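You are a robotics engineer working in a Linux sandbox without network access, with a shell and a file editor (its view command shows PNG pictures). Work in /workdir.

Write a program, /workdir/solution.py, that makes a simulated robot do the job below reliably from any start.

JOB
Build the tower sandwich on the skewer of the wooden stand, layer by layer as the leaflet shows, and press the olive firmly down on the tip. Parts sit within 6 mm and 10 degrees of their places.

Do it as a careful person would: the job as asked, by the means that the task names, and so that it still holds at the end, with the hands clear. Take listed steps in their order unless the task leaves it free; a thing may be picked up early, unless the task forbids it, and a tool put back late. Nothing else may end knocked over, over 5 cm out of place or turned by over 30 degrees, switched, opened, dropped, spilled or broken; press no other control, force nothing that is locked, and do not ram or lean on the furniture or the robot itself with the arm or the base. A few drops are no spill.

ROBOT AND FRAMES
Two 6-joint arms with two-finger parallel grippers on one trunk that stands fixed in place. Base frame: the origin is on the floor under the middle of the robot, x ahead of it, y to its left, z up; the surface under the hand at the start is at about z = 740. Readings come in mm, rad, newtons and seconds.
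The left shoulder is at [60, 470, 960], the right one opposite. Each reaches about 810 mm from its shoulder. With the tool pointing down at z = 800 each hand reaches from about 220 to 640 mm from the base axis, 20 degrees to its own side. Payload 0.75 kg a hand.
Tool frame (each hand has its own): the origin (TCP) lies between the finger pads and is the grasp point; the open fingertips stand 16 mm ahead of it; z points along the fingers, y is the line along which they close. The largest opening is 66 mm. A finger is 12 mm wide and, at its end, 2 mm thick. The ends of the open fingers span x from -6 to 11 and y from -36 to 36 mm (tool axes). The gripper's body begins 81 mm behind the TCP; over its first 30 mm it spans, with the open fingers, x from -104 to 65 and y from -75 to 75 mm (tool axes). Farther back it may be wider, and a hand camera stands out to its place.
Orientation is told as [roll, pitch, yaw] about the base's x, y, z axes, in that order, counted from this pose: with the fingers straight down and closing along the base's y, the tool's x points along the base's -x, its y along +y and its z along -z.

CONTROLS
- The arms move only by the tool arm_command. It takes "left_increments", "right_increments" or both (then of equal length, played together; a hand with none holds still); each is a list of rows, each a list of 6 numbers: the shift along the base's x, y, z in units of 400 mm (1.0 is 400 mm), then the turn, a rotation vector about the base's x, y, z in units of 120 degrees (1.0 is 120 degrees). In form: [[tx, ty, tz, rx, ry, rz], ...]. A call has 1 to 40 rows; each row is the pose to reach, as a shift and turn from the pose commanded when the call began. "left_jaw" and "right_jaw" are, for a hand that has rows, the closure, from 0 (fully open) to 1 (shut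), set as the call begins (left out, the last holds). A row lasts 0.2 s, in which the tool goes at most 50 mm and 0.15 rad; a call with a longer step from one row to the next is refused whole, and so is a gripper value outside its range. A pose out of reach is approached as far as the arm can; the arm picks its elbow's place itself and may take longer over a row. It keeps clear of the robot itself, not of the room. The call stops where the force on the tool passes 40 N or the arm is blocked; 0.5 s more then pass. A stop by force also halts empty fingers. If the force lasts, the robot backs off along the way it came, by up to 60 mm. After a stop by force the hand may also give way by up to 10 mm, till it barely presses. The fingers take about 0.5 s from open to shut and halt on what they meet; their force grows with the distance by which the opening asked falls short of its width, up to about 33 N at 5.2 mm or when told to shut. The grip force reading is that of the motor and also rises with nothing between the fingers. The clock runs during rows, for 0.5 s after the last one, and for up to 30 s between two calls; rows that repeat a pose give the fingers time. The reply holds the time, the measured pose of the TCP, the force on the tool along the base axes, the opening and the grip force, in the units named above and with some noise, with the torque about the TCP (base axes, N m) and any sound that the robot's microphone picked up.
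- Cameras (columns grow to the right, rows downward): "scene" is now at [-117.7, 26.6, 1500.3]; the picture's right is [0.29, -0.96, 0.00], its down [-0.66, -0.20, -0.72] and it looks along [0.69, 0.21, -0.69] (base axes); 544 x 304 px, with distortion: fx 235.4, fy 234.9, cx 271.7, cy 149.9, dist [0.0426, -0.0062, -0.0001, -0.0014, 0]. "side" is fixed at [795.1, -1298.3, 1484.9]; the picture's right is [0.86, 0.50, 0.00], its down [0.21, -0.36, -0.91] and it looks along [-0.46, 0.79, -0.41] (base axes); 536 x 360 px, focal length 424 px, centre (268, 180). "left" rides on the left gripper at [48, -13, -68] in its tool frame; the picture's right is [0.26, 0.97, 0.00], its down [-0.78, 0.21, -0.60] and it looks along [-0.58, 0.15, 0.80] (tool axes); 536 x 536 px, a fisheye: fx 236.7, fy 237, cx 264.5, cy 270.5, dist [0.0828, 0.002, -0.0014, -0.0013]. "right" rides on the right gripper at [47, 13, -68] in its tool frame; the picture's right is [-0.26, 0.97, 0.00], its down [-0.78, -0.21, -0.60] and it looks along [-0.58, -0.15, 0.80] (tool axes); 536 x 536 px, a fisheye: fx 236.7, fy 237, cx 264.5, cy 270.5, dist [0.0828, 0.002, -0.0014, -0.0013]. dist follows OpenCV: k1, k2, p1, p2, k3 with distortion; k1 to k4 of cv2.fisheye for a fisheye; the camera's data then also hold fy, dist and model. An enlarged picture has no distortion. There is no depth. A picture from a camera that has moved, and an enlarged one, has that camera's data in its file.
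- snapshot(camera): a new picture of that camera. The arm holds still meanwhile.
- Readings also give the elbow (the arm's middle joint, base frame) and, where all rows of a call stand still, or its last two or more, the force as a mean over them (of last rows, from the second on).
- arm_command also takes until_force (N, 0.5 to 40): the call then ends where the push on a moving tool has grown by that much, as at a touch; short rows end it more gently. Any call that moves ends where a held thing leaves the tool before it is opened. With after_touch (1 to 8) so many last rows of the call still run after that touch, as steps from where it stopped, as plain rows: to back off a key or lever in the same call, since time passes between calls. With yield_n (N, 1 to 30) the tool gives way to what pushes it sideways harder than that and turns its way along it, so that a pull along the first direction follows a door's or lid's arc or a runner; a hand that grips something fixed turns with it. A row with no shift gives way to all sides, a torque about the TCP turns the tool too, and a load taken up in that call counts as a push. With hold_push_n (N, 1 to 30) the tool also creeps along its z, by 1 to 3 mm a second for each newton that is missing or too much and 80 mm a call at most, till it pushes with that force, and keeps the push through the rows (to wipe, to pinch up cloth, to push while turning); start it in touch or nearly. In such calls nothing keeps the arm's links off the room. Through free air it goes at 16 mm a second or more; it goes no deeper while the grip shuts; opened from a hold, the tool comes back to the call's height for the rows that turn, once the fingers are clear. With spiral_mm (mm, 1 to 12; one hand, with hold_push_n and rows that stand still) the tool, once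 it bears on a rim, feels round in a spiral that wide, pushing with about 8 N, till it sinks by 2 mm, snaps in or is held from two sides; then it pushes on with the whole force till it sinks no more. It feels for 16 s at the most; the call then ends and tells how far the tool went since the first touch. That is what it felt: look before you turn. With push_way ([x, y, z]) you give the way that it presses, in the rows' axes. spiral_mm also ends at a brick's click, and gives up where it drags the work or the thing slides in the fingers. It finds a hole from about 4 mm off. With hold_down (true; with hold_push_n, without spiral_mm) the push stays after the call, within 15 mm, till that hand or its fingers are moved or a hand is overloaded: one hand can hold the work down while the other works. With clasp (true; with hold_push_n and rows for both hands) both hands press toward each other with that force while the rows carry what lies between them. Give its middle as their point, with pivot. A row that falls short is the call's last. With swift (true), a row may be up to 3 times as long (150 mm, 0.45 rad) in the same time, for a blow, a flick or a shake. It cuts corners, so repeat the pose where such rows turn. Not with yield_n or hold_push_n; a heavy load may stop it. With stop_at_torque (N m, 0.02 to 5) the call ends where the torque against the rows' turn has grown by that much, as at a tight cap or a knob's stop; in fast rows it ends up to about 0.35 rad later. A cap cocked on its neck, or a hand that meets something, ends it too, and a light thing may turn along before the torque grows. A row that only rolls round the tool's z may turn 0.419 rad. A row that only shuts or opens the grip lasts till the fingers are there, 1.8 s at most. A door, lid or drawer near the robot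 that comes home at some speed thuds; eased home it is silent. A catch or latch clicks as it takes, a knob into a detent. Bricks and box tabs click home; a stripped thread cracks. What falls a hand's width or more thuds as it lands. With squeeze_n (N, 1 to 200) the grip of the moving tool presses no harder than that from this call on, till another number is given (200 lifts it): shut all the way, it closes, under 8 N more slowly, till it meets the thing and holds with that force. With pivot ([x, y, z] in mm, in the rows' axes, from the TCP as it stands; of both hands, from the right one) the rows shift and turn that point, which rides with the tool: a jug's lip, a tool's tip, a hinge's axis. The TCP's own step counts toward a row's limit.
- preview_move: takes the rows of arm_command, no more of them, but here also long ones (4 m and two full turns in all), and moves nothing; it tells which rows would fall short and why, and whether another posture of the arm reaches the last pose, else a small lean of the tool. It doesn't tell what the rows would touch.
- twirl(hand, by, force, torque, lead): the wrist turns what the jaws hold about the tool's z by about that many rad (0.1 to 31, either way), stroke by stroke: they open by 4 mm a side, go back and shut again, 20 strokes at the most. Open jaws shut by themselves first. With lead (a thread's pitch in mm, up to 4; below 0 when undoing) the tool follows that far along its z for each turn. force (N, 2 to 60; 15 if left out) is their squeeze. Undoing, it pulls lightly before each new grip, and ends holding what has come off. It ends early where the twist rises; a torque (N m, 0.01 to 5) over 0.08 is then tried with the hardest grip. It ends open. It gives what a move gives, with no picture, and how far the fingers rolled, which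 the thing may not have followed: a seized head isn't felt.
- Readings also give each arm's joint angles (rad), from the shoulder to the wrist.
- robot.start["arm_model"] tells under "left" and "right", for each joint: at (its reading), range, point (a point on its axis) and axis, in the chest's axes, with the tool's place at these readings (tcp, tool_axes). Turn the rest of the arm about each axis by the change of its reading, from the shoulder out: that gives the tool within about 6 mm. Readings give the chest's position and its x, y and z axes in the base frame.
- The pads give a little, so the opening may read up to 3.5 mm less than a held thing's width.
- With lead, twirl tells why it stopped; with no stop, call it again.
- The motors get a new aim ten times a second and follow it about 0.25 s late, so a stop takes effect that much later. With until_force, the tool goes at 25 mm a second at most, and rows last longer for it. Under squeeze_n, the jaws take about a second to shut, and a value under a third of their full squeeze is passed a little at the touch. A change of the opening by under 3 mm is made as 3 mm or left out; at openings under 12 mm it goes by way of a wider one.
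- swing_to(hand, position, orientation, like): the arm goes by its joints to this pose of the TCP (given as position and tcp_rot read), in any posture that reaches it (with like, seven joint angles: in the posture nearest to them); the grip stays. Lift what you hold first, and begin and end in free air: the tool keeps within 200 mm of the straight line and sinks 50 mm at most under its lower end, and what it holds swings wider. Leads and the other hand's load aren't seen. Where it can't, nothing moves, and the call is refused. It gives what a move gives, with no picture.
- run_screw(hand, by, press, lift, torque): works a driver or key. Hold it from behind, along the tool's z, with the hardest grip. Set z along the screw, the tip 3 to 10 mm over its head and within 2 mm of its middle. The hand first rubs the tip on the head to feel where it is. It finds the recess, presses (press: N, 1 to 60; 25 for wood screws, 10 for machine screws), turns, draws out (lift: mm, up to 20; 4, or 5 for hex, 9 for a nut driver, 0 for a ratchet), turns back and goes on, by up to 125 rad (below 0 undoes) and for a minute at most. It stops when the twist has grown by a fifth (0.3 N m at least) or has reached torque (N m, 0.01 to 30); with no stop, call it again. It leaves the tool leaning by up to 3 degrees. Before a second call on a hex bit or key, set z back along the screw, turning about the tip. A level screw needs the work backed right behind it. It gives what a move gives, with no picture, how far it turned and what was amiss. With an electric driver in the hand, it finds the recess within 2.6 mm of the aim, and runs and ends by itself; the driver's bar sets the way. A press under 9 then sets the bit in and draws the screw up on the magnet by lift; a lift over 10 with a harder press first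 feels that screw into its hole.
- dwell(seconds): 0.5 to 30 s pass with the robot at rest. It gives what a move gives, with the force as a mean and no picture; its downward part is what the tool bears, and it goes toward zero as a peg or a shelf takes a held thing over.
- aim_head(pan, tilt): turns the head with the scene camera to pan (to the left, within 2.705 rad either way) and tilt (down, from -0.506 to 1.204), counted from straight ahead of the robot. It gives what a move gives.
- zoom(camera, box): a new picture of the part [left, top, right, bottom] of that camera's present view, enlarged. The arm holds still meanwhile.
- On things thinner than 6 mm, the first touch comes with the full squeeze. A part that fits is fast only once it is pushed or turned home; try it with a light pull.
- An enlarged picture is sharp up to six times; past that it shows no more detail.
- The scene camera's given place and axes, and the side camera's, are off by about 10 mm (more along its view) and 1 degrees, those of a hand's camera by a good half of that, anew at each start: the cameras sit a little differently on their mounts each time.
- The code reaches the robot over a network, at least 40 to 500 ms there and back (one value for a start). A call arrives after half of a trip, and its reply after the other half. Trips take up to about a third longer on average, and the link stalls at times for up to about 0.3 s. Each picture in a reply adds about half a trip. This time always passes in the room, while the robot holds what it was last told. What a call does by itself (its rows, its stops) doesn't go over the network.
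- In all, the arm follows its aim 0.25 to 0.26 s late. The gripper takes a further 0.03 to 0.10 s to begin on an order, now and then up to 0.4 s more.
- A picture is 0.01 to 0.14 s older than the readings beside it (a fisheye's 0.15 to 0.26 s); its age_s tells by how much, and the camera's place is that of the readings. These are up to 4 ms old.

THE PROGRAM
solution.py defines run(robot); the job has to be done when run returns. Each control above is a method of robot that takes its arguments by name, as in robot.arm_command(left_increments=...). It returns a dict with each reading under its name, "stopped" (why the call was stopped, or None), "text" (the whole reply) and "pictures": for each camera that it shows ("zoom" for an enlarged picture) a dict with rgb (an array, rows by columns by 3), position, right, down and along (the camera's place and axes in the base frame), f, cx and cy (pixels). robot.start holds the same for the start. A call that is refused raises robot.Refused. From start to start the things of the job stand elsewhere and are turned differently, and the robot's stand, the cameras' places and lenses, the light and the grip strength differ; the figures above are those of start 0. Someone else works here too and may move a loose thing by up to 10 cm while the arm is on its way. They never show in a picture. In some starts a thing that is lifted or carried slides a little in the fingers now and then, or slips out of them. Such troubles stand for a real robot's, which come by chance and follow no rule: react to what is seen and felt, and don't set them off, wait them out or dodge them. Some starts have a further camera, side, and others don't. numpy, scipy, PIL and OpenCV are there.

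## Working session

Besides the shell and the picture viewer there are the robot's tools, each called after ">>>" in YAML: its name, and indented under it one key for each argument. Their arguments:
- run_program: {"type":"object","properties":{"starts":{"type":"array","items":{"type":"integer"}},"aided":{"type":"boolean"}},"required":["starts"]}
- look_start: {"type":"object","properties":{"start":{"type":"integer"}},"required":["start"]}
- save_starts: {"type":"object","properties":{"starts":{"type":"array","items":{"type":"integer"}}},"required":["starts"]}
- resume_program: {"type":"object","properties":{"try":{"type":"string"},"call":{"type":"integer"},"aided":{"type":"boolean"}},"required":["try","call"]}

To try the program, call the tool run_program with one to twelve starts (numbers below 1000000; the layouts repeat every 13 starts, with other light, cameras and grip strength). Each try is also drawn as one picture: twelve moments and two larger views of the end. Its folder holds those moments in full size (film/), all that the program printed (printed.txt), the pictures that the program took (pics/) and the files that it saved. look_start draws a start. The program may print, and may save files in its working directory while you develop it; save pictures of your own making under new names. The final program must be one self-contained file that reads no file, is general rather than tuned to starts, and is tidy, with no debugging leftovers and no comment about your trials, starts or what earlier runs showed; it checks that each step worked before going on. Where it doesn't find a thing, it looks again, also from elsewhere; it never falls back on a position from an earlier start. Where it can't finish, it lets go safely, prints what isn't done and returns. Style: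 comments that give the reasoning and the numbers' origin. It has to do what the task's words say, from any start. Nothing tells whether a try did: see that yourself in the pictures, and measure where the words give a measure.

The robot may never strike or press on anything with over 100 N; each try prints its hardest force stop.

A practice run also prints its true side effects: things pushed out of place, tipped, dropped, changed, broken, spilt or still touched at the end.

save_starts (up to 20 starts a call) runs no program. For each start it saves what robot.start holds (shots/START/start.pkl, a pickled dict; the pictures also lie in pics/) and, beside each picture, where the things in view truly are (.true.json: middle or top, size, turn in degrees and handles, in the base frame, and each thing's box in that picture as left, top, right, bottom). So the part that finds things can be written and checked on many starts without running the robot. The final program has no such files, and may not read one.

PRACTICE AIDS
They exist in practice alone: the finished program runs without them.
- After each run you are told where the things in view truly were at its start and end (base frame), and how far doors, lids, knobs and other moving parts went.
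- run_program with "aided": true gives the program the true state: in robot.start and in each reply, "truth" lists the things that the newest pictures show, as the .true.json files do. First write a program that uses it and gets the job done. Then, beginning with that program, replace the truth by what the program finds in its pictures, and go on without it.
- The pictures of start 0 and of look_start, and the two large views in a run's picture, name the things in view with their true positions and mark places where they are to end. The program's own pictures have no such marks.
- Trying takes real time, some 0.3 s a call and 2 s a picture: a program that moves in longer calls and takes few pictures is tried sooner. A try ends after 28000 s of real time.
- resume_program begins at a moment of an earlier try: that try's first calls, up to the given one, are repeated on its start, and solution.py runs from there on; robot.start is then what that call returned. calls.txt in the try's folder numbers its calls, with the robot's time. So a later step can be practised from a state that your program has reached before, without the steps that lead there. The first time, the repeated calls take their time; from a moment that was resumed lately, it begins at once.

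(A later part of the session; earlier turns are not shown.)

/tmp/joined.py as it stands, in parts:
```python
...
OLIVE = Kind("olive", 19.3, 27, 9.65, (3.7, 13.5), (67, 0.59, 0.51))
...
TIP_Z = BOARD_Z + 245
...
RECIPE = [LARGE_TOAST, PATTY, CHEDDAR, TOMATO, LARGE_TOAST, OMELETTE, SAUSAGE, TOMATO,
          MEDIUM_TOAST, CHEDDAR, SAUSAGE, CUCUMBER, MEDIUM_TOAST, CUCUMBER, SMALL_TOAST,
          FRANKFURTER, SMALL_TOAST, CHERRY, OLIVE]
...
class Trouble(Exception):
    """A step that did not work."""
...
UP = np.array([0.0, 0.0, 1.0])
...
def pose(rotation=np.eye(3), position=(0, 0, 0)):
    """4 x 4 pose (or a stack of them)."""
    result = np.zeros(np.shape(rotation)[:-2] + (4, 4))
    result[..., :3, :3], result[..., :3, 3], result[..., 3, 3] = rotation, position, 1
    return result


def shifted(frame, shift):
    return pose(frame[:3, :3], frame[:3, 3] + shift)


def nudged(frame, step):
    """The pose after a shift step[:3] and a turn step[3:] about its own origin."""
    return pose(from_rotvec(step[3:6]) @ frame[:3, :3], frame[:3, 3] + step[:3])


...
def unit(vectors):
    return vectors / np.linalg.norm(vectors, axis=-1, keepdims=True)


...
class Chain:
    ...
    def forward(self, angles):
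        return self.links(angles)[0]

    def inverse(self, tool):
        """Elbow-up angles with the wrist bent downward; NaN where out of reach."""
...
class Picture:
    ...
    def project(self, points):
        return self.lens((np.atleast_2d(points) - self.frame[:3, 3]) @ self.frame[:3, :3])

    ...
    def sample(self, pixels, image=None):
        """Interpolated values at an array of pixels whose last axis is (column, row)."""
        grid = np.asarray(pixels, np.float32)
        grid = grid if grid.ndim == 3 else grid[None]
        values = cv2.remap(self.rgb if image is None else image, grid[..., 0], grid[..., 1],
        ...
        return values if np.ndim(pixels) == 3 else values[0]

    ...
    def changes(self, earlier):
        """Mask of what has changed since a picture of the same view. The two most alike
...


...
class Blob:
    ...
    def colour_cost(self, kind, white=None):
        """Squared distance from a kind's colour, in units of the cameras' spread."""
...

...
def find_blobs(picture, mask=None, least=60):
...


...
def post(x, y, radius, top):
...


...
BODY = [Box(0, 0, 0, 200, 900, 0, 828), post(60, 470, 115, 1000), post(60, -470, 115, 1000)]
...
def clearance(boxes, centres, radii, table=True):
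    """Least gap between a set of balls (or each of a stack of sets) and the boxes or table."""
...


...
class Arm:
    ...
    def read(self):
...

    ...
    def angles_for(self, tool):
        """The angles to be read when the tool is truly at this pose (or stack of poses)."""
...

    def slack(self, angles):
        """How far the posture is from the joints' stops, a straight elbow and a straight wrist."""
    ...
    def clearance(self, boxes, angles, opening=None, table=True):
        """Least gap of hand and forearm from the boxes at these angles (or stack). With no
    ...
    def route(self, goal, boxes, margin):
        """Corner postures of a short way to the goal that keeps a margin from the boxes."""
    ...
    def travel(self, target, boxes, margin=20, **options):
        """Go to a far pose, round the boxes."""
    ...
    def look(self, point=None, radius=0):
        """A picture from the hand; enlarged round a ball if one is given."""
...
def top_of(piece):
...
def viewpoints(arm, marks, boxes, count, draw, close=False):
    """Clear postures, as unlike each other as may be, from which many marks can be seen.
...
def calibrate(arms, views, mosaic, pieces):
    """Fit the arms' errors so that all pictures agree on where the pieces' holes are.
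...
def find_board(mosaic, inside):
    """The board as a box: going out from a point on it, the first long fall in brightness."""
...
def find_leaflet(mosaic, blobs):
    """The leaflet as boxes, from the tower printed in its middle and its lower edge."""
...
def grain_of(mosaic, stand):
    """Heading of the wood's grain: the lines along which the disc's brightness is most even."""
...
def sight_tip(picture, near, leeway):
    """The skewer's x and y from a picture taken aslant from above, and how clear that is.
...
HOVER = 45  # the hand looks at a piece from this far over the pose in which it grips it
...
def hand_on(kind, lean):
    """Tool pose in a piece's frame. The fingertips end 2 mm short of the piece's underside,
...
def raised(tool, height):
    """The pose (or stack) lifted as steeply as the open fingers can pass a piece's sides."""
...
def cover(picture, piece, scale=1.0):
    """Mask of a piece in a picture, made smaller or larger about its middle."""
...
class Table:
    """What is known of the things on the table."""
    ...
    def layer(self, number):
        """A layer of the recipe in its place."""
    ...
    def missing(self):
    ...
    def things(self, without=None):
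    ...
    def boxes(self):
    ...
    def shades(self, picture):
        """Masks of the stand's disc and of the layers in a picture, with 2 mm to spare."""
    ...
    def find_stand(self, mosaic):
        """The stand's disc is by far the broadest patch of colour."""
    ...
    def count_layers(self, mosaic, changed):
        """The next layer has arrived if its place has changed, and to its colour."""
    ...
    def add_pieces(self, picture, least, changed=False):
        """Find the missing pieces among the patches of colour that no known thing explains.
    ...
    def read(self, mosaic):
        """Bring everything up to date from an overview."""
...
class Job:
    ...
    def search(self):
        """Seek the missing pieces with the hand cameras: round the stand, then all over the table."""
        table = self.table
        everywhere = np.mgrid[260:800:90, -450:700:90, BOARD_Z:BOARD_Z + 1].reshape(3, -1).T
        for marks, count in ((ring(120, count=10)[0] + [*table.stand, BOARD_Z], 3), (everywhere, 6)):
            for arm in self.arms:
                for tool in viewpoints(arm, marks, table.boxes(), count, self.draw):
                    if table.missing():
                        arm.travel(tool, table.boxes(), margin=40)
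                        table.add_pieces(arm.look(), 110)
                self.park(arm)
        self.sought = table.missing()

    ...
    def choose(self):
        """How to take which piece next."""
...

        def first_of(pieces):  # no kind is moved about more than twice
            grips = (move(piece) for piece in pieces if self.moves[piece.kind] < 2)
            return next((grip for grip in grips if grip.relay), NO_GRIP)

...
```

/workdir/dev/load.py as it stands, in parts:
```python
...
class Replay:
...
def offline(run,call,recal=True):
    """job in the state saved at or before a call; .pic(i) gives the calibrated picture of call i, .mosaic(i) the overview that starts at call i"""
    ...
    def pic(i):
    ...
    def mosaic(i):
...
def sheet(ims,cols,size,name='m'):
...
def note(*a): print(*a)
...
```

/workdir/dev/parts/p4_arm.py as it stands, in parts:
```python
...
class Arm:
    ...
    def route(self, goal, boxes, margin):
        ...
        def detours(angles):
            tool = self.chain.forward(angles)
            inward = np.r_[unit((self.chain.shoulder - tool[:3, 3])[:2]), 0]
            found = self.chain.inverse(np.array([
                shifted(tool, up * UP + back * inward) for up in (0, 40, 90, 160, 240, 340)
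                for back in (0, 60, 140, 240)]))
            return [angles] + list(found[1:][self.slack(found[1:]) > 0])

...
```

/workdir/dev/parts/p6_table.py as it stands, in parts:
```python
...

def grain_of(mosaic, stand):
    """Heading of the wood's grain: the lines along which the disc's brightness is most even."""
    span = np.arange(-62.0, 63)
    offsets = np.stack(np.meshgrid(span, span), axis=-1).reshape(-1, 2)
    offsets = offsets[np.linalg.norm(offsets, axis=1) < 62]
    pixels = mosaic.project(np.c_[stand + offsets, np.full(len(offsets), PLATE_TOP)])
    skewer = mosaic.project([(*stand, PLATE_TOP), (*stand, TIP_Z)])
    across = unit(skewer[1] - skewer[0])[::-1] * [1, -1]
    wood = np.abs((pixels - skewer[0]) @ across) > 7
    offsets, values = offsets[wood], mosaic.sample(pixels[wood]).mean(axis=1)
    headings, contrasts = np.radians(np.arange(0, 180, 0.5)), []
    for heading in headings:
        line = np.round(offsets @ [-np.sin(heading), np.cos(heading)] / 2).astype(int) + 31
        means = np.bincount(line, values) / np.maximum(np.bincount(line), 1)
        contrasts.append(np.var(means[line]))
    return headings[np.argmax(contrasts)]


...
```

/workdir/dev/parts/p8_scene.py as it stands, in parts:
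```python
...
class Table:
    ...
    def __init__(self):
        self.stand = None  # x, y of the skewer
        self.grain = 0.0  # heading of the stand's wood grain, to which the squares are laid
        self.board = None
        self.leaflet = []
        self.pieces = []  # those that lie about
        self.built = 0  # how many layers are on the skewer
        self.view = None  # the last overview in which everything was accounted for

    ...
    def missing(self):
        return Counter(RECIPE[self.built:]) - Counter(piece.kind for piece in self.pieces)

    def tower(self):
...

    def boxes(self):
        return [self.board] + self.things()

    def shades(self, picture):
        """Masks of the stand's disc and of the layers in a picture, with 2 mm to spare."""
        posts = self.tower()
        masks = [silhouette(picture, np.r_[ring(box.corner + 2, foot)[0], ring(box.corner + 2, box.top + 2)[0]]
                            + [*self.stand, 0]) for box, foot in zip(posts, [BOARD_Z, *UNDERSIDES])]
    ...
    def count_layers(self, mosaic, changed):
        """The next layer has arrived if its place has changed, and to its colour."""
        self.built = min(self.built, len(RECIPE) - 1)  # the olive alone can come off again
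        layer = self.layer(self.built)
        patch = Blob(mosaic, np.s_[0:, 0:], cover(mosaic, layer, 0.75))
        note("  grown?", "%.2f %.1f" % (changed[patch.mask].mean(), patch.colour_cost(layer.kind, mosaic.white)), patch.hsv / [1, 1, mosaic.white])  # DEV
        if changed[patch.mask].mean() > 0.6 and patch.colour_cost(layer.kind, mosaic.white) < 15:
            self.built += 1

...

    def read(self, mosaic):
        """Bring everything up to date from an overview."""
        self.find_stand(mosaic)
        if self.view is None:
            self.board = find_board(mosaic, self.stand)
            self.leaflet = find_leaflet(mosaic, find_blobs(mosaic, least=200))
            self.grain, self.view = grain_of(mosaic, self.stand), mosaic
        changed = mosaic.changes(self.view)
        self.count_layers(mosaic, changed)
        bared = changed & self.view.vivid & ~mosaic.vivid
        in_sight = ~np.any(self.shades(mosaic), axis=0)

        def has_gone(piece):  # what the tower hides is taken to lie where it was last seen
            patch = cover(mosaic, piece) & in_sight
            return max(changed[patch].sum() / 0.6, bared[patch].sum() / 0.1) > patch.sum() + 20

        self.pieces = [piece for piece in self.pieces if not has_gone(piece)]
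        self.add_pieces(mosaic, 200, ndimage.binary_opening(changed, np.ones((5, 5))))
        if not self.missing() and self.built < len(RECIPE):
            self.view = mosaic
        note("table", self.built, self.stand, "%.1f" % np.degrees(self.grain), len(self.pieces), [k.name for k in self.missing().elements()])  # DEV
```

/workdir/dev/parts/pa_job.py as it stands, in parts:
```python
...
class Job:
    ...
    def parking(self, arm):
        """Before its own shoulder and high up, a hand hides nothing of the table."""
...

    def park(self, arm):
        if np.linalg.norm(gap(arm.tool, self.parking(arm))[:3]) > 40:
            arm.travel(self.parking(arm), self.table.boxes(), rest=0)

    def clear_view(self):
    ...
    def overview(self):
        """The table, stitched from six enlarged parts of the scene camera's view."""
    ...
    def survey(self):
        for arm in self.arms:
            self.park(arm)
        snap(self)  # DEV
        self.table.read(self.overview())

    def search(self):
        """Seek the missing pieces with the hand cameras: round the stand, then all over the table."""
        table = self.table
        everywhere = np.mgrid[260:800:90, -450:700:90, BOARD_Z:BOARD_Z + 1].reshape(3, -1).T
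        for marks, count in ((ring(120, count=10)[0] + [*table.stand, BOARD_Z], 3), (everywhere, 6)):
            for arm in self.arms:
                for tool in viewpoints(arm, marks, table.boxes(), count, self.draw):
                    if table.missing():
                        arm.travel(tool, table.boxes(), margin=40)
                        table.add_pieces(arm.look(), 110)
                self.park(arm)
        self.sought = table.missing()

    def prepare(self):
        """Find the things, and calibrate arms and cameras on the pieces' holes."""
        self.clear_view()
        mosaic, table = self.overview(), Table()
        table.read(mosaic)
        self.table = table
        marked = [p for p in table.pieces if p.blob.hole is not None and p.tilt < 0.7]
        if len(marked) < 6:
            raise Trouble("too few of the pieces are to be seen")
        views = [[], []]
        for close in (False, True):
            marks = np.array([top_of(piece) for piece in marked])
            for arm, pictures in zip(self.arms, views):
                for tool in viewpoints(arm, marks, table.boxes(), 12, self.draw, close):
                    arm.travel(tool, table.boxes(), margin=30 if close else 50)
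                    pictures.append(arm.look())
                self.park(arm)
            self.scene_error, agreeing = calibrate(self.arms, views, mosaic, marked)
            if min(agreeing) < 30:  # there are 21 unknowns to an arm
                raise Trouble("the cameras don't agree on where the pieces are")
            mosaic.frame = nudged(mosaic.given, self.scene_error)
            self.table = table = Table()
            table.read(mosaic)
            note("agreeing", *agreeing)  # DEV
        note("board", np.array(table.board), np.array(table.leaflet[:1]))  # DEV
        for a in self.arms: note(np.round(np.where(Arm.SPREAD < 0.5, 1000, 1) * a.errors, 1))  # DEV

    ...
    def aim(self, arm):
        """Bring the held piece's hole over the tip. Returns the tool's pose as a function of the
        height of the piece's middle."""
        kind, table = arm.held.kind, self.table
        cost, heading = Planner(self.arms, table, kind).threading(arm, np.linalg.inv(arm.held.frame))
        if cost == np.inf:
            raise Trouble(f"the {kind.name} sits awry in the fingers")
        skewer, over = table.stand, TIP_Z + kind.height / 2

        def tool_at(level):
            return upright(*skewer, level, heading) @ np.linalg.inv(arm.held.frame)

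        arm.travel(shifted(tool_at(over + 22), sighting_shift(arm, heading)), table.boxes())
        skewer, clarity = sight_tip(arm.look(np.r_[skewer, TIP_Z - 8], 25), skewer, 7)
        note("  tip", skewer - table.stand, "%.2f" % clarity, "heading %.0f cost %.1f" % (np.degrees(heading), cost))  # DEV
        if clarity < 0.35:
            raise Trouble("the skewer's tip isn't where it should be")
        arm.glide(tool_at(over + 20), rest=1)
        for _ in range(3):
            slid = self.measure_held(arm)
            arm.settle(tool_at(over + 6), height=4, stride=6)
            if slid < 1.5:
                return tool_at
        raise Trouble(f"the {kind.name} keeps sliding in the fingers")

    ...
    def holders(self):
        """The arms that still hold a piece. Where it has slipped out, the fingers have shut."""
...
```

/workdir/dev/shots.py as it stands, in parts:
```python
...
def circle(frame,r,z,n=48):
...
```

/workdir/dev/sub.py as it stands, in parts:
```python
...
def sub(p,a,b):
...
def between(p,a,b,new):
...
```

```bash
cd /workdir && cat dev/load.py dev/rec.py dev/sub.py dev/build.sh dev/brief.sh dev/pics.py; cat dev/t21.py; nproc; free -g
```

```text
import glob,pickle,sys,json,os,time
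_src=''.join(open(f).read() for f in sorted(glob.glob('/workdir/dev/parts/p*.py')))
open('/tmp/joined.py','w').write(_src)
exec(compile(_src,'/tmp/joined.py','exec'))
np.set_printoptions(precision=2,suppress=True,linewidth=220)
def save(img,name='m'): cv2.imwrite(f'/workdir/dev/out/{name}.png',np.clip(img,0,255).astype(np.uint8)[...,::-1] if img.ndim==3 else np.clip(img,0,255).astype(np.uint8))
def truth(s):
    seen={}
    for f in glob.glob(f'/workdir/shots/{s%13}/pics/*.true.json'):
        for t in json.load(open(f))['things']: seen[(t['name'],tuple(t['centre']))]=t
    return list(seen.values())
class Replay:
    """serves the recorded replies in order"""
    class Refused(Exception): pass
    def __init__(s,run):
        d=pickle.load(open(f'/workdir/runs/{run}/rec.pkl','rb')); s.start=d['start']; s.log=d['log']; s.i=0; s.base=d.get('base',0)
    def reply(s,i):
        r=dict(s.log[i][2])
        if r.get('pictures'): r['pictures']={k:dict(v,rgb=cv2.imdecode(v['rgb'],1)) for k,v in r['pictures'].items()}
        return r
    def __getattr__(s,name):
        def f(**kw):
            if s.i>=len(s.log): raise EOFError
            assert s.log[s.i][0]==name,(s.i,s.log[s.i][0],name)
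            s.i+=1; return s.reply(s.i-1)
        return f
_r=open('/workdir/dev/rec.py').read(); exec(_r[_r.index('def restore'):_r.index('def resumed')])
def snap(job): pass
def stamp(m): pass
def trace(): import traceback; traceback.print_exc()
def offline(run,call,recal=True):
    """job in the state saved at or before a call; .pic(i) gives the calibrated picture of call i, .mosaic(i) the overview that starts at call i"""
    rp=Replay(run); job=Job(rp); job.rp=rp; st=pickle.load(open(f'/workdir/runs/{run}/state.pkl','rb'))['states']
    restore(job,([s for s in st if s['call']<=call] or st[:1])[-1])
    if recal and os.path.exists(f'/workdir/runs/{run}/recal.pkl'):
        es,job.scene_error=pickle.load(open(f'/workdir/runs/{run}/recal.pkl','rb'))
        for a,e in zip(job.arms,es): a.errors=e
    def at(i):
        j=i-1-rp.base
        while j>=0 and rp.log[j][0] in('zoom','snapshot'): j-=1
        job.link.readings=rp.reply(j) if j>=0 else rp.start
    def pic(i):
        at(i); cam=rp.log[i-1-rp.base][1]['camera']; P=Picture(list(rp.reply(i-1-rp.base)['pictures'].values())[0],job.link.tints[cam])
        if cam!='scene': arm=job.arms[cam=='right']; P.angles=arm.angles; arm.relocate(P)
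        return P
    def mosaic(i):
        m=stitch(pic(i),[pic(i+k) for k in range(1,7)]); m.frame=nudged(m.given,job.scene_error); return m
    job.at,job.pic,job.mosaic=at,pic,mosaic
    v=([s for s in st if s['call']<=call] or st[:1])[-1].get('view')
    if v: job.table.view=mosaic(v[1]) if v[0]==run else offline(v[0],0).mosaic(v[1]); job.table.view.frame=nudged(job.table.view.given,job.scene_error)
    at(call)
    return job
def sheet(ims,cols,size,name='m'):
    ims=[cv2.resize(np.asarray(i,np.float32),(size,size),interpolation=cv2.INTER_AREA) for i in ims]
    ims+=[ims[0]*0]*(-len(ims)%cols)
    save(np.vstack([np.hstack(ims[i:i+cols]) for i in range(0,len(ims),cols)]),name)
def poly(im,px,c): cv2.polylines(im,[(px*16).astype(np.int32)],True,c,1,cv2.LINE_8,4)
def note(*a): print(*a)
NAMES={'large toast square':LARGE_TOAST,'medium toast square':MEDIUM_TOAST,'small toast square':SMALL_TOAST,'chicken patty':PATTY,'cheddar square':CHEDDAR,'tomato round':TOMATO,'omelette square':OMELETTE,'sausage round':SAUSAGE,'cucumber round':CUCUMBER}
def from_truth(s):
    class R: start=pickle.load(open(f'/workdir/shots/{s}/start.pkl','rb')); Refused=Exception
    job=Job(R)
    for t in truth(s):
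        if 'stand' in t['name']: job.table.stand=np.array(t['centre'][:2]); job.table.grain=np.radians(t['yaw'])
        elif t['name'] in NAMES: job.table.pieces.append(Piece(NAMES[t['name']],upright(*t['centre'],np.radians(t['yaw']))))
    job.table.board=Box(457,90,0,159,438,0,BOARD_Z)
    return job


# ---- DEV recorder
import pickle, traceback, time, os
np.set_printoptions(precision=2, suppress=True, linewidth=200)
class Rec:
    def __init__(s, robot):
        s._r = robot; s.start = robot.start; s.Refused = robot.Refused; s.log = []; s.t = Counter(); s.states = []; s.base = 0
    def __getattr__(s, name):
        def f(**kw):
            t = time.time(); r = getattr(s._r, name)(**kw); s.t[name] += time.time() - t
            c = {k: v for k, v in r.items()}
            if c.get("pictures"):
                c["pictures"] = {k: dict(v, rgb=cv2.imencode(".png", v["rgb"])[1]) for k, v in c["pictures"].items()}
            s.log.append((name, kw, c))
            if r.get("stopped"): note("  [%s stopped: %s]" % (name, r["stopped"]))
            for k in r:
                if "out of reach" in k: note("  [short: %s]" % str(r[k])[:150])
            for l in r["text"].split("\n"):
                if "sound" in l or "hear" in l: note("  [%s]" % l)
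            return r
        return f
def snap(job):
    t = job.table
    REC.states.append(dict(call=len(REC.log) + REC.base, scene=job.scene_error, arms=[(a.errors, a.lead, a.held and (a.held.kind.name, a.held.frame)) for a in job.arms],
        stand=t.stand, grain=t.grain, board=tuple(t.board), leaflet=[tuple(b) for b in t.leaflet], layers=t.built, pieces=[(p.kind.name, p.frame) for p in t.pieces], view=t.view and getattr(t.view, "call", None)))
def restore(job, st):
    kinds = {k.name: k for k in RECIPE}; t = job.table
    job.scene_error = st["scene"]
    for a, (e, l, h) in zip(job.arms, st["arms"]): a.errors, a.lead, a.held = e if len(e) > 17 else np.r_[e[:10], 0, 0, e[10], 0, 0, e[11:]], l, h and Piece(kinds[h[0]], h[1])
    t.stand, t.grain, t.board, t.leaflet = st["stand"], st["grain"], Box(*st["board"]), [Box(*b) for b in st["leaflet"]]
    t.built = st["layers"]; t.pieces = [Piece(kinds[n], f) for n, f in st["pieces"]]
def resumed(robot, run, call):
    d = pickle.load(open("/workdir/runs/%s/state.pkl" % run, "rb")); now = robot.start
    robot.start = d["start"]; robot.base = call; job = Job(robot); job.link.readings = now
    st = [s for s in d["states"] if s["call"] <= call][-1]; restore(job, st)
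    if st.get("view"):
        r = pickle.load(open("/workdir/runs/%s/rec.pkl" % st["view"][0], "rb")); i = st["view"][1] - r["base"] - 1
        ps = [Picture(dict(v, rgb=cv2.imdecode(v["rgb"], 1)), job.link.tints["scene"]) for l in r["log"][i:i + 7] for v in l[2]["pictures"].values()]
        m = job.table.view = stitch(ps[0], ps[1:]); m.frame = nudged(m.given, job.scene_error); m.call = st["view"]
    return job
_run = run
def run(robot):
    global REC
    REC = r = Rec(robot); t = time.time()
    try: _run(r)
    except Exception: traceback.print_exc(file=__import__("sys").stdout)
    finally:
        pickle.dump(dict(start=r.start, log=r.log, base=r.base), open("rec.pkl", "wb")); pickle.dump(dict(start=r.start, states=r.states), open("state.pkl", "wb"))
        print("real %.0f s" % (time.time() - t), {k: round(v) for k, v in r.t.items()}, "cpu %.0f" % time.process_time())
def note(*a):
    with open("log.txt", "a") as f: print("%4d" % (len(REC.log) + REC.base), *a, file=f)
def stamp(m): m.call = (os.path.basename(os.getcwd()), len(REC.log) + REC.base - 6)
def trace(): note(traceback.format_exc().strip().split("\n")[-1], "<", " ".join("%s:%d" % (f.name, f.lineno) for f in traceback.extract_tb(__import__("sys").exc_info()[2])[1:]))
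import glob
def sub(p,a,b):
    p=(glob.glob('/workdir/dev/parts/'+p+'*.py') or ['/workdir/dev/'+p])[0]; s=open(p).read(); assert s.count(a)==1,(p,a,s.count(a)); open(p,'w').write(s.replace(a,b))
def between(p,a,b,new):
    p=(glob.glob('/workdir/dev/parts/'+p+'*.py') or ['/workdir/dev/'+p])[0]; s=open(p).read(); assert s.count(a)==1,(p,a,s.count(a)); i=s.index(a); j=s.index(b,i) if b else len(s); open(p,'w').write(s[:i]+new+s[j:])
#!/bin/bash
# build.sh [experiment.py] : dev build with recorder;  build.sh final : clean build
cd /workdir
if [ "$1" = final ]; then cat dev/parts/p*.py | grep -v '# DEV$' > solution.py
else cat dev/parts/p*.py $1 dev/rec.py > solution.py; fi
python3 -m py_compile solution.py
#!/bin/bash
# brief.sh run : the unusual lines of a log
awk '
/LAYER/ {print; next}
/Trouble|Error|stopped|short|heard|found|PRESS|press|agreeing|set down/ {print; next}
/ held / {s=$0; gsub(/[\[\]]/," ",s); split(s,a," "); if (a[3]^2+a[4]^2>6 || a[5]<0.55 || a[7]^2>25) print; next}
/ tip / {s=$0; gsub(/[\[\]]/," ",s); split(s,a," "); if (a[3]^2+a[4]^2>3 || a[5]<0.48) print; next}
/ locate | both / {s=$0; gsub(/[\[\]]/," ",s); split(s,a," "); if (a[3]^2+a[4]^2+a[5]^2>9 || a[9]>1.2) print; next}
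/ through | down / {s=$0; gsub(/[\[\]]/," ",s); split(s,a," "); if (a[3]^2+a[4]^2>5 || a[5]^2>20) print; next}
/grown/ {if (($3>0.1 && $3<0.85) || ($3>0.6 && $4>4)) print; next}
/table/ {if ($0 !~ /\[\]/) print; next}
' /workdir/runs/$1*/log.txt | cut -c1-170 | if [ "$2" = -l ]; then cat; else awk '/LAYER/ && !/RELAY/ {last=$0; next} {if (last) print last; last=""; print}'; fi
# pics.py run cols size call call ... : sheet of the pictures of these calls
exec(open('/workdir/dev/load.py').read())
rp=Replay(sys.argv[1]); ims=[]; size=int(sys.argv[3])
calls=[c for a in sys.argv[4:] for c in (range(int(a.split('-')[0]),int(a.split('-')[1])+1) if '-' in a else [int(a)])]
for c in calls:
    r=rp.reply(c-1-rp.base)
    if r.get('pictures'):
        im=list(r['pictures'].values())[0]['rgb']; h,w=im.shape[:2]; k=max(h,w); o=np.zeros((k,k,3),np.uint8); o[:h,:w]=im
        o=cv2.resize(o,(size,size),interpolation=cv2.INTER_AREA); cv2.putText(o,str(c),(2,14),0,0.5,(0,0,255),2); ims.append(o)
sheet(ims,int(sys.argv[2]),size)
exec(open('/workdir/dev/load.py').read())
# dry run of the planner over a whole job
for run in sys.argv[1:]:
    job=offline(run,70); first=[i+1 for i,l in enumerate(job.rp.log) if l[0]=='snapshot' and l[1]['camera']=='scene'][0]
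    T=job.table=Table(); T.read(job.mosaic(first)); t=time.time()
    while T.built<19:
        g=job.choose(); T.pieces.remove(g.piece)
        if g.relay:
            c,f=Planner(job.arms,T,g.piece.kind).staging(g.arm,hand_on(g.piece.kind,g.lean)); T.pieces.append(Piece(g.piece.kind,f)); print('     ->',f[:3,3],'%.1f'%c)
        else: T.built+=1
    print('%.1f s'%(time.time()-t))
2
               total        used        free      shared  buff/cache   available
Mem:               3           0           3           0           0           3
Swap:              0           0           0
```

```bash
cd /workdir && head -60 runs/019_start1/log.txt; sed -n 1,30p runs/019_start1/calls.txt | cut -c1-200; ls runs/019_start1
```

```text
  13   grown? 0.00 4.2 [26.49  0.51  0.6 ]
  13 table 0 [380.49 102.8 ] 95.5 19 []
  63   grown? 0.00 4.0 [26.31  0.52  0.61]
  63 table 0 [378.81 116.05] 96.0 19 []
  63 agreeing 64 60
 117   grown? 0.00 4.0 [26.31  0.52  0.61]
 117 table 0 [378.62 116.31] 96.0 19 []
 117 agreeing 142 130
 117 board [453.47  87.43  -0.   159.   438.5    0.   752.  ] [[779.48  59.39  -0.09 110.   220.     0.   800.  ]]
 117 [ -0.5  -8.7  -7.7 -13.3  30.  -11.7  -4.3  -2.1   6.4   2.3   0.3   0.7  -1.4   1.1  -2.    1.7   5.2  -3.6   4.9  -5.   -4.3]
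 117 [-23.6   6.5   6.4  51.5  32.6  41.1   2.3  -0.1  -0.5 -13.6  -0.3  -1.4  -0.3   0.6   3.5   2.4   3.7  -5.9  -2.2  -6.8  -1.8]
 124   grown? 0.66 3.7 [26.52  0.51  0.62]
 124 table 1 [384.15  42.41] 96.0 19 []
 124 LAYER 2 chicken patty at (568, 292, 759) tilt 0.00 left lean -0.75 cost 0.2 heading -136 
 126   locate [ 0.62 -0.19  0.01] [ 0. -0.  1.] 0.37
 126     both [ 0.58 -0.17 -0.  ] [-0.  0.  1.] 0.21
 128   at grip [ 1.07 -0.57 -0.7  -0.18  0.09 -0.21]
 131   held [-0.3   0.85] 0.78 swing 0.2 0.81 width 52.2 3.6
 133   tip [-0.65 -0.8 ] 0.67 heading -180 cost 0.0
 135   held [-0.3  0.1] 0.70 swing -0.0 0.00 width 52.2 3.9
 138   through [-1.02  0.14 -0.55]
 139   held [ 0.   -0.05] 0.67 swing -0.0 0.00 width 52.2 3.5
 144   down [-0.19  0.74  0.23] [-3.4, 11.5, 4.6] 52.2
 156   grown? 0.51 0.5 [23.47  0.58  0.65]
 156 table 1 [384.15  42.41] 96.0 18 ['chicken patty']
 196 <run_path>.Trouble: no chicken patty lies where it can be gripped < advance:1911 choose:1699
 203   grown? 0.51 0.5 [23.6   0.58  0.65]
 203 table 1 [384.15  42.41] 96.0 18 ['chicken patty']
 244 <run_path>.Trouble: no chicken patty lies where it can be gripped < advance:1911 choose:1699
 251   grown? 0.51 0.5 [23.73  0.58  0.65]
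 251 table 1 [384.15  42.42] 96.0 18 ['chicken patty']
 291 <run_path>.Trouble: no chicken patty lies where it can be gripped < advance:1911 choose:1699
 298   grown? 0.51 0.5 [23.56  0.58  0.65]
 298 table 1 [384.16  42.42] 96.0 18 ['chicken patty']
 338 <run_path>.Trouble: no chicken patty lies where it can be gripped < advance:1911 choose:1699
 345   grown? 0.52 0.5 [23.68  0.58  0.65]
 345 table 1 [384.14  42.41] 96.0 18 ['chicken patty']
 385 <run_path>.Trouble: no chicken patty lies where it can be gripped < advance:1911 choose:1699
 392   grown? 0.51 0.5 [23.55  0.58  0.65]
 392 table 1 [384.14  42.42] 96.0 18 ['chicken patty']
 432 <run_path>.Trouble: no chicken patty lies where it can be gripped < advance:1911 choose:1699
 439   grown? 0.52 0.5 [23.75  0.58  0.65]
 439 table 1 [384.16  42.41] 96.0 18 ['chicken patty']
 479 <run_path>.Trouble: no chicken patty lies where it can be gripped < advance:1911 choose:1699
 486   grown? 0.52 0.5 [23.68  0.58  0.65]
 486 table 1 [384.15  42.42] 96.0 18 ['chicken patty']
 489   [short: row 28 (row 28: joint 5 at its end (1 is at the shoulder); short by 9.0 mm and 0.052 rad)]
 529 <run_path>.Trouble: no chicken patty lies where it can be gripped < advance:1911 choose:1699
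 536   grown? 0.51 0.5 [23.64  0.58  0.65]
 536 table 1 [384.15  42.42] 96.0 18 ['chicken patty']
 576 <run_path>.Trouble: no chicken patty lies where it can be gripped < advance:1911 choose:1699
 583   grown? 0.51 0.5 [23.64  0.58  0.65]
 583 table 1 [384.16  42.41] 96.0 18 ['chicken patty']
 624 <run_path>.Trouble: no chicken patty lies where it can be gripped < advance:1911 choose:1699
 631   grown? 0.51 0.5 [23.66  0.58  0.65]
 631 table 1 [384.15  42.42] 96.0 18 ['chicken patty']
 671 <run_path>.Trouble: no chicken patty lies where it can be gripped < advance:1911 choose:1699
 678   grown? 0.51 0.5 [23.69  0.58  0.65]
 678 table 1 [384.15  42.42] 96.0 18 ['chicken patty']
 718 <run_path>.Trouble: no chicken patty lies where it can be gripped < advance:1911 choose:1699
1 1.5 s arm_command
2 2.5 s arm_command
3 6.2 s arm_command
4 10.0 s arm_command
5 11.4 s aim_head
6 12.4 s dwell
7 12.5 s snapshot
8 12.7 s zoom
9 12.9 s zoom
10 13.1 s zoom
11 13.2 s zoom
12 13.4 s zoom
13 13.5 s zoom
14 18.7 s arm_command
15 18.8 s snapshot
16 21.7 s arm_command
17 21.8 s snapshot
18 28.4 s arm_command
19 28.4 s snapshot
20 31.4 s arm_command
21 31.5 s snapshot
22 36.1 s arm_command
23 36.2 s snapshot
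24 39.7 s arm_command
25 39.8 s snapshot
26 43.8 s arm_command
27 43.8 s snapshot
28 47.2 s arm_command
29 47.3 s snapshot
30 53.1 s arm_command
calls.txt
film
film.png
log.txt
pics
printed.txt
rec.pkl
solution.py
state.pkl
```

```bash
cd /workdir && cp -r dev/parts dev/parts_c5 && sed -n 1,22p runs/019_start13/log.txt | cut -c1-220; cat > dev/t30.py <<'E'
exec(open('/workdir/dev/load.py').read())
job=offline('019_start13',122); T=job.table
print(T.stand,[str(p) for p in T.pieces if p.kind is OLIVE])
g=job.choose(); arm=g.arm; hand=hand_on(OLIVE,g.lean)
tool=raised(g.frame@hand,HOVER); goal=arm.angles_for(tool)
print(goal,arm.slack(goal),arm.clearance(T.boxes(),goal),arm.clearance(T.boxes(),goal,33), arm.clearance(BODY,goal,table=False))
inward=np.r_[unit((arm.chain.shoulder-tool[:3,3])[:2]),0]
for up in (0,20,40,90,160,240):
    print(up,[ '%.2f/%.0f'%(arm.slack(a),arm.clearance(T.boxes(),np.nan_to_num(a))) for back in (0,30,60,140,240) for a in [arm.angles_for(shifted(tool,up*UP+back*inward))]])
for d in (20,40,80,120): 
    a=arm.angles_for(tool@pose(position=-d*UP)); print(d,arm.slack(a),arm.clearance(T.boxes(),np.nan_to_num(a)))
E
python3 dev/t30.py
```

```text
  13   grown? 0.00 3.6 [27.1   0.52  0.62]
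  13 table 0 [524.94 120.22] 83.5 19 []
  63   grown? 0.00 3.4 [27.13  0.52  0.62]
  63 table 0 [509.92 104.89] 84.0 19 []
  63 agreeing 65 52
 115   grown? 0.00 3.4 [27.13  0.52  0.62]
 115 table 0 [510.16 104.98] 84.0 19 []
 115 agreeing 145 119
 115 board [503.58  88.51  -0.   159.5  438.5    0.   752.  ] [[831.1   96.49  -0.13 110.   220.     0.   800.  ]]
 115 [-23.7  -5.9   6.1  52.    3.1 -37.3  -0.4  -6.2  -8.9  -1.9  -0.    0.6  -2.    0.8  -8.7   2.   -6.    4.3  -5.4   1.9  -2.7]
 115 [-19.   -2.2   1.   37.5  44.6  15.9  -0.4  -0.9   7.   -9.6   0.7   0.2  -0.1   2.    0.   -0.4   3.8  -2.    0.   -6.7  -4.1]
 122   grown? 0.00 3.4 [27.09  0.52  0.62]
 122 table 0 [510.17 104.98] 84.0 19 []
 122 LAYER 1 olive at (617, 28, 765) tilt 0.00 left lean 0.76 cost 13.8 heading -62 RELAY
 122 <run_path>.Trouble: the left arm finds no free way < advance:1912 take:1725 travel:904 route:896
 129   grown? 0.00 3.5 [27.07  0.52  0.62]
 129 table 0 [510.17 104.98] 84.0 19 []
 129 LAYER 1 olive at (617, 28, 765) tilt 0.00 left lean 0.76 cost 13.8 heading -62 RELAY
 129 <run_path>.Trouble: the left arm finds no free way < advance:1912 take:1725 travel:904 route:896
 136   grown? 0.00 3.4 [27.08  0.52  0.62]
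 136 table 0 [510.17 104.98] 84.0 19 []
 136 LAYER 1 large toast at (672, 437, 757) tilt 0.34 left lean -0.75 cost 0.5 heading -153 
[510.17 104.98] ['olive at (617, 28, 765)']
LAYER 1 olive at (617, 28, 765) tilt 0.00 left lean 0.76 cost 13.8 heading -62 RELAY
[-0.55  0.28  0.54 -0.61  0.68  0.86] 0.09673289401984833 10.416994083423141 10.416994083423141 138.7806417368611
0 ['0.10/10', '0.24/-2', '0.29/-27', '0.18/-2', '0.18/41']
20 ['0.13/10', '0.27/-2', '0.32/-27', '0.20/-2', '0.18/57']
40 ['0.14/10', '0.31/-2', '0.35/-27', '0.22/-2', '0.18/76']
90 ['0.06/24', '0.37/-2', '0.44/-27', '0.30/24', '0.23/87']
160 ['-1.00/59', '0.23/14', '0.49/2', '0.45/24', '0.38/87']
240 ['-1.00/59', '-0.36/72', '0.22/66', '0.66/49', '0.59/100']
20 0.18590164994304467 10.650596085542553
40 0.2640833616338292 -3.124909560005989
80 0.4022440847564963 -30.200670153658876
120 0.4477335462816478 -8.71550713817884
```

```bash
cd /workdir && grep -h " tip " runs/019_start18/log.txt | cut -c1-100; grep -h " tip " runs/019_start23/log.txt | tail -8| cut -c1-100;  grep -h " tip " runs/019_start13/log.txt | tail -8| cut -c1-100
```

```text
 132   tip [-0.05  0.7 ] 0.54 heading 72 cost 0.3
 164   tip [-0.5  -0.35] 0.60 heading -180 cost 0.0
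 197   tip [-0.2  1. ] 0.66 heading 74 cost 1.1
 251   tip [-0.5  -0.35] 0.55 heading 172 cost 0.1
 284   tip [-0.05  0.7 ] 0.66 heading 74 cost 2.6
 315   tip [-0.05  0.7 ] 0.65 heading 74 cost 0.3
 344   tip [ 0.4 -1.1] 0.68 heading -108 cost 0.5
 395   tip [-0.5  -0.35] 0.52 heading 172 cost 0.0
 425   tip [-0.2   0.85] 0.64 heading 72 cost 0.3
 478   tip [-0.35  0.7 ] 0.66 heading 74 cost 0.4
 507   tip [ 0.4 -0.8] 0.67 heading -108 cost 0.6
 538   tip [-0.65 -0.5 ] 0.57 heading 164 cost 0.3
 568   tip [-0.35 -0.35] 0.59 heading 164 cost 0.3
 597   tip [ 0.7 -0.8] 0.59 heading -108 cost 0.5
 627   tip [-0.5 -0.2] 0.57 heading 162 cost 0.3
 657   tip [-0.95 -0.65] 0.63 heading -180 cost 0.0
 688   tip [-0.05 -0.35] 0.66 heading 162 cost 0.3
 718   tip [-0.2  -0.35] 0.34 heading -180 cost 0.0
 718 <run_path>.Trouble: the skewer's tip isn't where it should be < advance:1917 thread:1832 aim:18
 752   tip [-0.2  -0.35] 0.33 heading -180 cost 0.0
 752 <run_path>.Trouble: the skewer's tip isn't where it should be < advance:1917 thread:1832 aim:18
 786   tip [-0.35 -0.65] 0.35 heading -180 cost 0.0
 786 <run_path>.Trouble: the skewer's tip isn't where it should be < advance:1917 thread:1832 aim:18
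 821   tip [-0.35 -0.65] 0.39 heading -180 cost 0.0
 850   tip [-0.35 -0.65] 0.35 heading -180 cost 0.0
 585   tip [ 0.4  -0.35] 0.67 heading 172 cost 0.2
 616   tip [ 0.1  -0.35] 0.68 heading 178 cost 0.1
 647   tip [ 0.25 -0.35] 0.62 heading -180 cost 0.0
 678   tip [-0.35  0.7 ] 0.68 heading 88 cost 0.1
 710   tip [-0.05 -0.5 ] 0.69 heading -180 cost 0.0
 741   tip [-0.35  0.85] 0.69 heading 88 cost 0.1
 770   tip [ 0.25 -0.2 ] 0.45 heading -180 cost 0.0
 802   tip [ 0.25 -0.2 ] 0.45 heading -180 cost 0.0
 575   tip [ 0.25 -0.05] 0.64 heading -180 cost 0.0
 608   tip [-0.2 -0.2] 0.67 heading -180 cost 0.0
 639   tip [-0.2   0.55] 0.67 heading 84 cost 0.0
 692   tip [ 0.25 -0.35] 0.67 heading -180 cost 0.0
 722   tip [-0.05  0.7 ] 0.68 heading 84 cost 0.0
 751   tip [-0.05 -0.35] 0.66 heading -180 cost 0.0
 782   tip [0.1 0.4] 0.68 heading 84 cost 0.0
 810   tip [ 0.1 -0.2] 0.43 heading -180 cost 0.0
```

```bash
cd /workdir && cat > dev/t31.py <<'E'
exec(open('/workdir/dev/load.py').read())
ims=[]
for run,c in (('019_start18',688),('019_start18',718),('019_start18',850),('019_start23',770),('019_start23',802),('019_start13',810)):
    job=offline(run,c); P=job.pic(c); im=P.rgb.copy()
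    s,cl=sight_tip(P,job.table.stand,7); print(run,c,s-job.table.stand,cl,P.size,np.linalg.norm(P.frame[:3,3]-[*s,TIP_Z]))
    p=P.project(np.r_[s,TIP_Z])[0]; cv2.circle(im,tuple(p.astype(int).tolist()),2,(255,0,0),-1)
    ims.append(im)
sheet(ims,3,450)
E
python3 dev/t31.py
```

```text
019_start18 688 [-0.05 -0.35] 0.650547450767869 [536 536] 144.9581410951642
019_start18 718 [-0.2  -0.35] 0.3369186822737614 [536 536] 150.40721093033562
019_start18 850 [-0.35 -0.5 ] 0.3559582537104264 [536 536] 164.27203620315692
019_start23 770 [ 0.25 -0.2 ] 0.44698190177534985 [536 536] 145.15968494822044
019_start23 802 [ 0.25 -0.2 ] 0.44538437335282977 [536 536] 161.66112360286738
019_start13 810 [ 0.1 -0.2] 0.4315935429051053 [536 536] 141.7760940703651
```

View /workdir/dev/out/m.png

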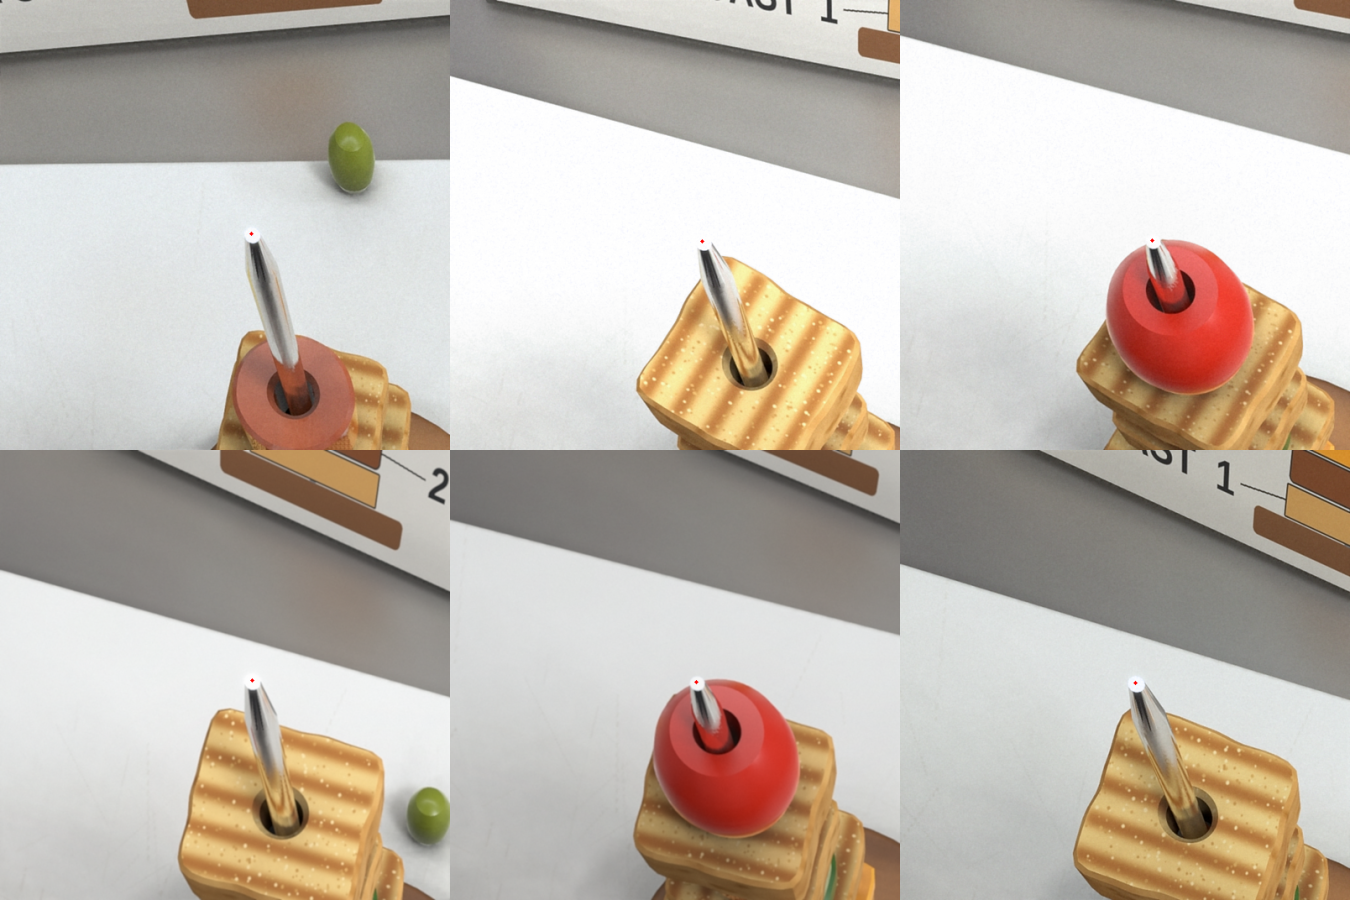

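```bash
cd /workdir && cat > /tmp/e1.py <<'E'
exec(open('/workdir/dev/sub.py').read())
# route detours
sub('p4','''            found = self.chain.inverse(np.array([
                shifted(tool, up * UP + back * inward) for up in (0, 40, 90, 160, 240, 340)
                for back in (0, 60, 140, 240)]))
''','''            asides = [back * inward for back in (0, 60, 140, 240)] + [
                side * np.cross(UP, inward) for side in (-140, -60, 60, 140)]
            found = self.chain.inverse(np.array([
                shifted(tool, up * UP + aside) for up in (0, 40, 90, 160, 240, 340) for aside in asides]))
''')
sub('pa','''        if clarity < 0.35:
''','''        # Before a tall tower its outline is faint. That will do where it agrees with the overview.
        if clarity < 0.23 + 0.025 * np.linalg.norm(skewer - table.stand):
''')
# grain with a tower
sub('p6','''def grain_of(mosaic, stand):''','''def grain_of(mosaic, stand, hidden):''')
sub('p6','''    wood = np.abs((pixels - skewer[0]) @ across) > 7
''','''    wood = (np.abs((pixels - skewer[0]) @ across) > 7) & (mosaic.sample(pixels, np.float32(hidden)) == 0)
''')
sub('p8','''    def boxes(self):
        return [self.board] + self.things()
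''','''    def boxes(self):
        return [self.board] + self.things()

    def wide_berth(self):
        """The boxes for a long round without an overview, in which the stand may be moved."""
        return self.boxes() + [post(*self.stand, 100, TIP_Z)]
''')
between('p8','    def read(self, mosaic):',None,'''    def read(self, mosaic, held=()):
        """Bring everything up to date from an overview; `held` are the kinds in the hands."""
        before = self.stand
        self.find_stand(mosaic)
        if before is None:
            self.board = find_board(mosaic, self.stand)
            self.leaflet = find_leaflet(mosaic, find_blobs(mosaic, least=200))
            self.view = mosaic
        disc, layers = self.shades(mosaic)
        if before is None or np.linalg.norm(self.stand - before) > 3:
            self.grain = grain_of(mosaic, self.stand, layers)
        changed = mosaic.changes(self.view)
        bared = changed & self.view.vivid & ~mosaic.vivid

        def has_gone(piece):  # what the tower hides is taken to lie where it was last seen
            patch = cover(mosaic, piece) & ~disc & ~layers
            return max(changed[patch].sum() / 0.6, bared[patch].sum() / 0.1) > patch.sum() + 20

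        self.held = Counter(held)
        self.pieces = [piece for piece in self.pieces if not has_gone(piece)]
        self.count_layers(mosaic, changed)
        self.add_pieces(mosaic, 200, ndimage.binary_opening(changed, np.ones((5, 5))))
        if not self.missing() and self.built < len(RECIPE):
            self.view = mosaic
        note("table", self.built, self.stand, "%.1f" % np.degrees(self.grain), len(self.pieces), [k.name for k in self.missing().elements()])  # DEV
''')
sub('p8','''        self.built = 0  # how many''','''        self.held = Counter()  # the kinds that were in the hands at the last overview
        self.built = 0  # how many''')
sub('p8','''        return Counter(RECIPE[self.built:]) - Counter(piece.kind for piece in self.pieces)
''','''        return Counter(RECIPE[self.built:]) - Counter(piece.kind for piece in self.pieces) - self.held
''')
sub('p8','''        """The next layer has arrived if its place has changed, and to its colour."""
''','''        """The next layer has arrived if such a piece has left the table, and the layer's place
        has changed to its colour."""
''')
sub('p8','''        if changed[patch.mask].mean() > 0.6 and patch.colour_cost(layer.kind, mosaic.white) < 15:
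''','''        if (self.missing()[layer.kind] and changed[patch.mask].mean() > 0.6
                and patch.colour_cost(layer.kind, mosaic.white) < 15):
''')
sub('pa','''        self.table.read(self.overview())
''','''        self.table.read(self.overview(), [arm.held.kind for arm in self.holders()])
''')
sub('pa','''                for tool in viewpoints(arm, marks, table.boxes(), count, self.draw):
                    if table.missing():
                        arm.travel(tool, table.boxes(), margin=40)
''','''                for tool in viewpoints(arm, marks, table.wide_berth(), count, self.draw):
                    if table.missing():
                        arm.travel(tool, table.wide_berth(), margin=40)
''')
between('pa','''        views = [[], []]
''','''        note("board"''','''        views = [[], []]
        for close in (False, True):
            marks, boxes = np.array([top_of(piece) for piece in marked]), table.wide_berth()
            for arm, pictures in zip(self.arms, views):
                for tool in viewpoints(arm, marks, boxes, 12, self.draw, close):
                    arm.travel(tool, boxes, margin=30 if close else 50)
                    pictures.append(arm.look())
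                self.park(arm)
            self.scene_error, agreeing = calibrate(self.arms, views, mosaic, marked)
            if min(agreeing) < 30:  # there are 21 unknowns to an arm
                raise Trouble("the cameras don't agree on where the pieces are")
            mosaic.frame = nudged(mosaic.given, self.scene_error)
            table = Table()
            table.read(self.overview())
            self.table = table
            note("agreeing", *agreeing)  # DEV
''')
sub('pa','''            arm.travel(self.parking(arm), self.table.boxes(), rest=0)
''','''            arm.travel(self.parking(arm), boxes or self.table.boxes(), rest=0)
''')
sub('pa','    def park(self, arm):','    def park(self, arm, boxes=None):')
E
python3 /tmp/e1.py; grep -n "mosaic.frame = nudged" dev/parts/pa_job.py; grep -n "self.park" dev/parts/pa_job.py
```

```text
56:        mosaic.frame = nudged(mosaic.given, self.scene_error)
99:            mosaic.frame = nudged(mosaic.given, self.scene_error)
30:        if np.linalg.norm(gap(arm.tool, self.parking(arm))[:3]) > 40:
31:            arm.travel(self.parking(arm), boxes or self.table.boxes(), rest=0)
38:            arm.travel(self.parking(arm), [Box(500, 100, 0, 400, 700, 0, TIP_Z + 20)], rest=0)
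62:            self.park(arm)
76:                self.park(arm)
95:                self.park(arm)
372:                self.park(arm)
```

```bash
cd /workdir && cat > /tmp/e1.py <<'E'
exec(open('/workdir/dev/sub.py').read())
sub('pa','''            mosaic.frame = nudged(mosaic.given, self.scene_error)
            table = Table()''','''            table = Table()''')
sub('pa','''                    pictures.append(arm.look())
                self.park(arm)''','''                    pictures.append(arm.look())
                self.park(arm, boxes)''')
sub('pa','''                        table.add_pieces(arm.look(), 110)
                self.park(arm)''','''                        table.add_pieces(arm.look(), 110)
                self.park(arm, table.wide_berth())''')
sub('pa','''    def park(self, arm, boxes=None):''','''    def park(self, arm, boxes):''')
sub('pa','''boxes or self.table.boxes(), rest=0)''','''boxes, rest=0)''')
sub('pa','''            self.park(arm)
        snap''','''            self.park(arm, self.table.boxes())
        snap''')
sub('pa','''                self.park(arm)
        except''','''                self.park(arm, self.table.boxes())
        except''')
sub('pa','''no kind is moved about more than twice''','''no kind is moved about more than three times''')
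sub('pa','''self.moves[piece.kind] < 2''','''self.moves[piece.kind] < 3''')
E
python3 /tmp/e1.py; cat > dev/t32.py <<'E'
exec(open('/workdir/dev/load.py').read())
job=offline('019_start13',122); T=job.table
g=job.choose(); arm=g.arm; hand=hand_on(OLIVE,g.lean)
tool=raised(g.frame@hand,HOVER); goal=arm.angles_for(tool); t=time.time()
way=arm.route(goal,T.boxes(),20); print(time.time()-t)
for w in way: print(w,arm.chain.forward(w)[:3,3],arm.clearance(T.boxes(),w))
# grain with towers
for run in ('019_start18','019_start23','019_start13'):
    job=offline(run,122); rp=job.rp
    firsts=[i+1 for i,l in enumerate(rp.log) if l[0]=='snapshot' and l[1]['camera']=='scene']
    out=[]
    for c in firsts[1::3]:
        j=offline(run,c+6); m=j.mosaic(c); T=j.table
        T.built=min(T.built+1,19)
        out.append((T.built,round(np.degrees(grain_of(m,T.stand,T.shades(m)[1])),1)))
    print(run,out)
E
python3 dev/t32.py
```

```text
LAYER 1 olive at (617, 28, 765) tilt 0.00 left lean 0.76 cost 13.8 heading -62 RELAY
0.10205912590026855
[ 0.31  1.91  1.65 -0.15  1.55  0.33] [ 302.1  517.3 1136.3] 366.8602649054423
[ 0.31  1.91  1.65 -0.15  1.55  0.33] [ 302.1  517.3 1136.3] 366.8602649054423
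[-0.45  0.27  0.39 -0.59  0.86  0.86] [660.47  86.43 866.43] 34.00621649625401
[-0.55  0.28  0.54 -0.61  0.68  0.86] [624.02  38.77 826.43] 10.416994083423141
019_start18 [(1, np.float64(73.0)), (3, np.float64(71.5)), (5, np.float64(66.0)), (8, np.float64(63.0)), (10, np.float64(63.0)), (12, np.float64(63.0)), (15, np.float64(63.0)), (18, np.float64(63.0)), (18, np.float64(63.0)), (18, np.float64(63.0))]
019_start23 [(1, np.float64(87.0)), (3, np.float64(87.5)), (4, np.float64(87.5)), (7, np.float64(66.5)), (8, np.float64(66.5)), (11, np.float64(66.5)), (13, np.float64(66.5)), (16, np.float64(66.5)), (19, np.float64(66.5))]
019_start13 [(1, np.float64(84.0)), (1, np.float64(84.0)), (4, np.float64(83.5)), (6, np.float64(120.0)), (8, np.float64(120.0)), (10, np.float64(120.0)), (11, np.float64(120.0)), (14, np.float64(120.0)), (16, np.float64(120.0)), (19, np.float64(120.0)), (19, np.float64(120.0)), (19, np.float64(120.0)), (19, np.float64(120.0))]
```

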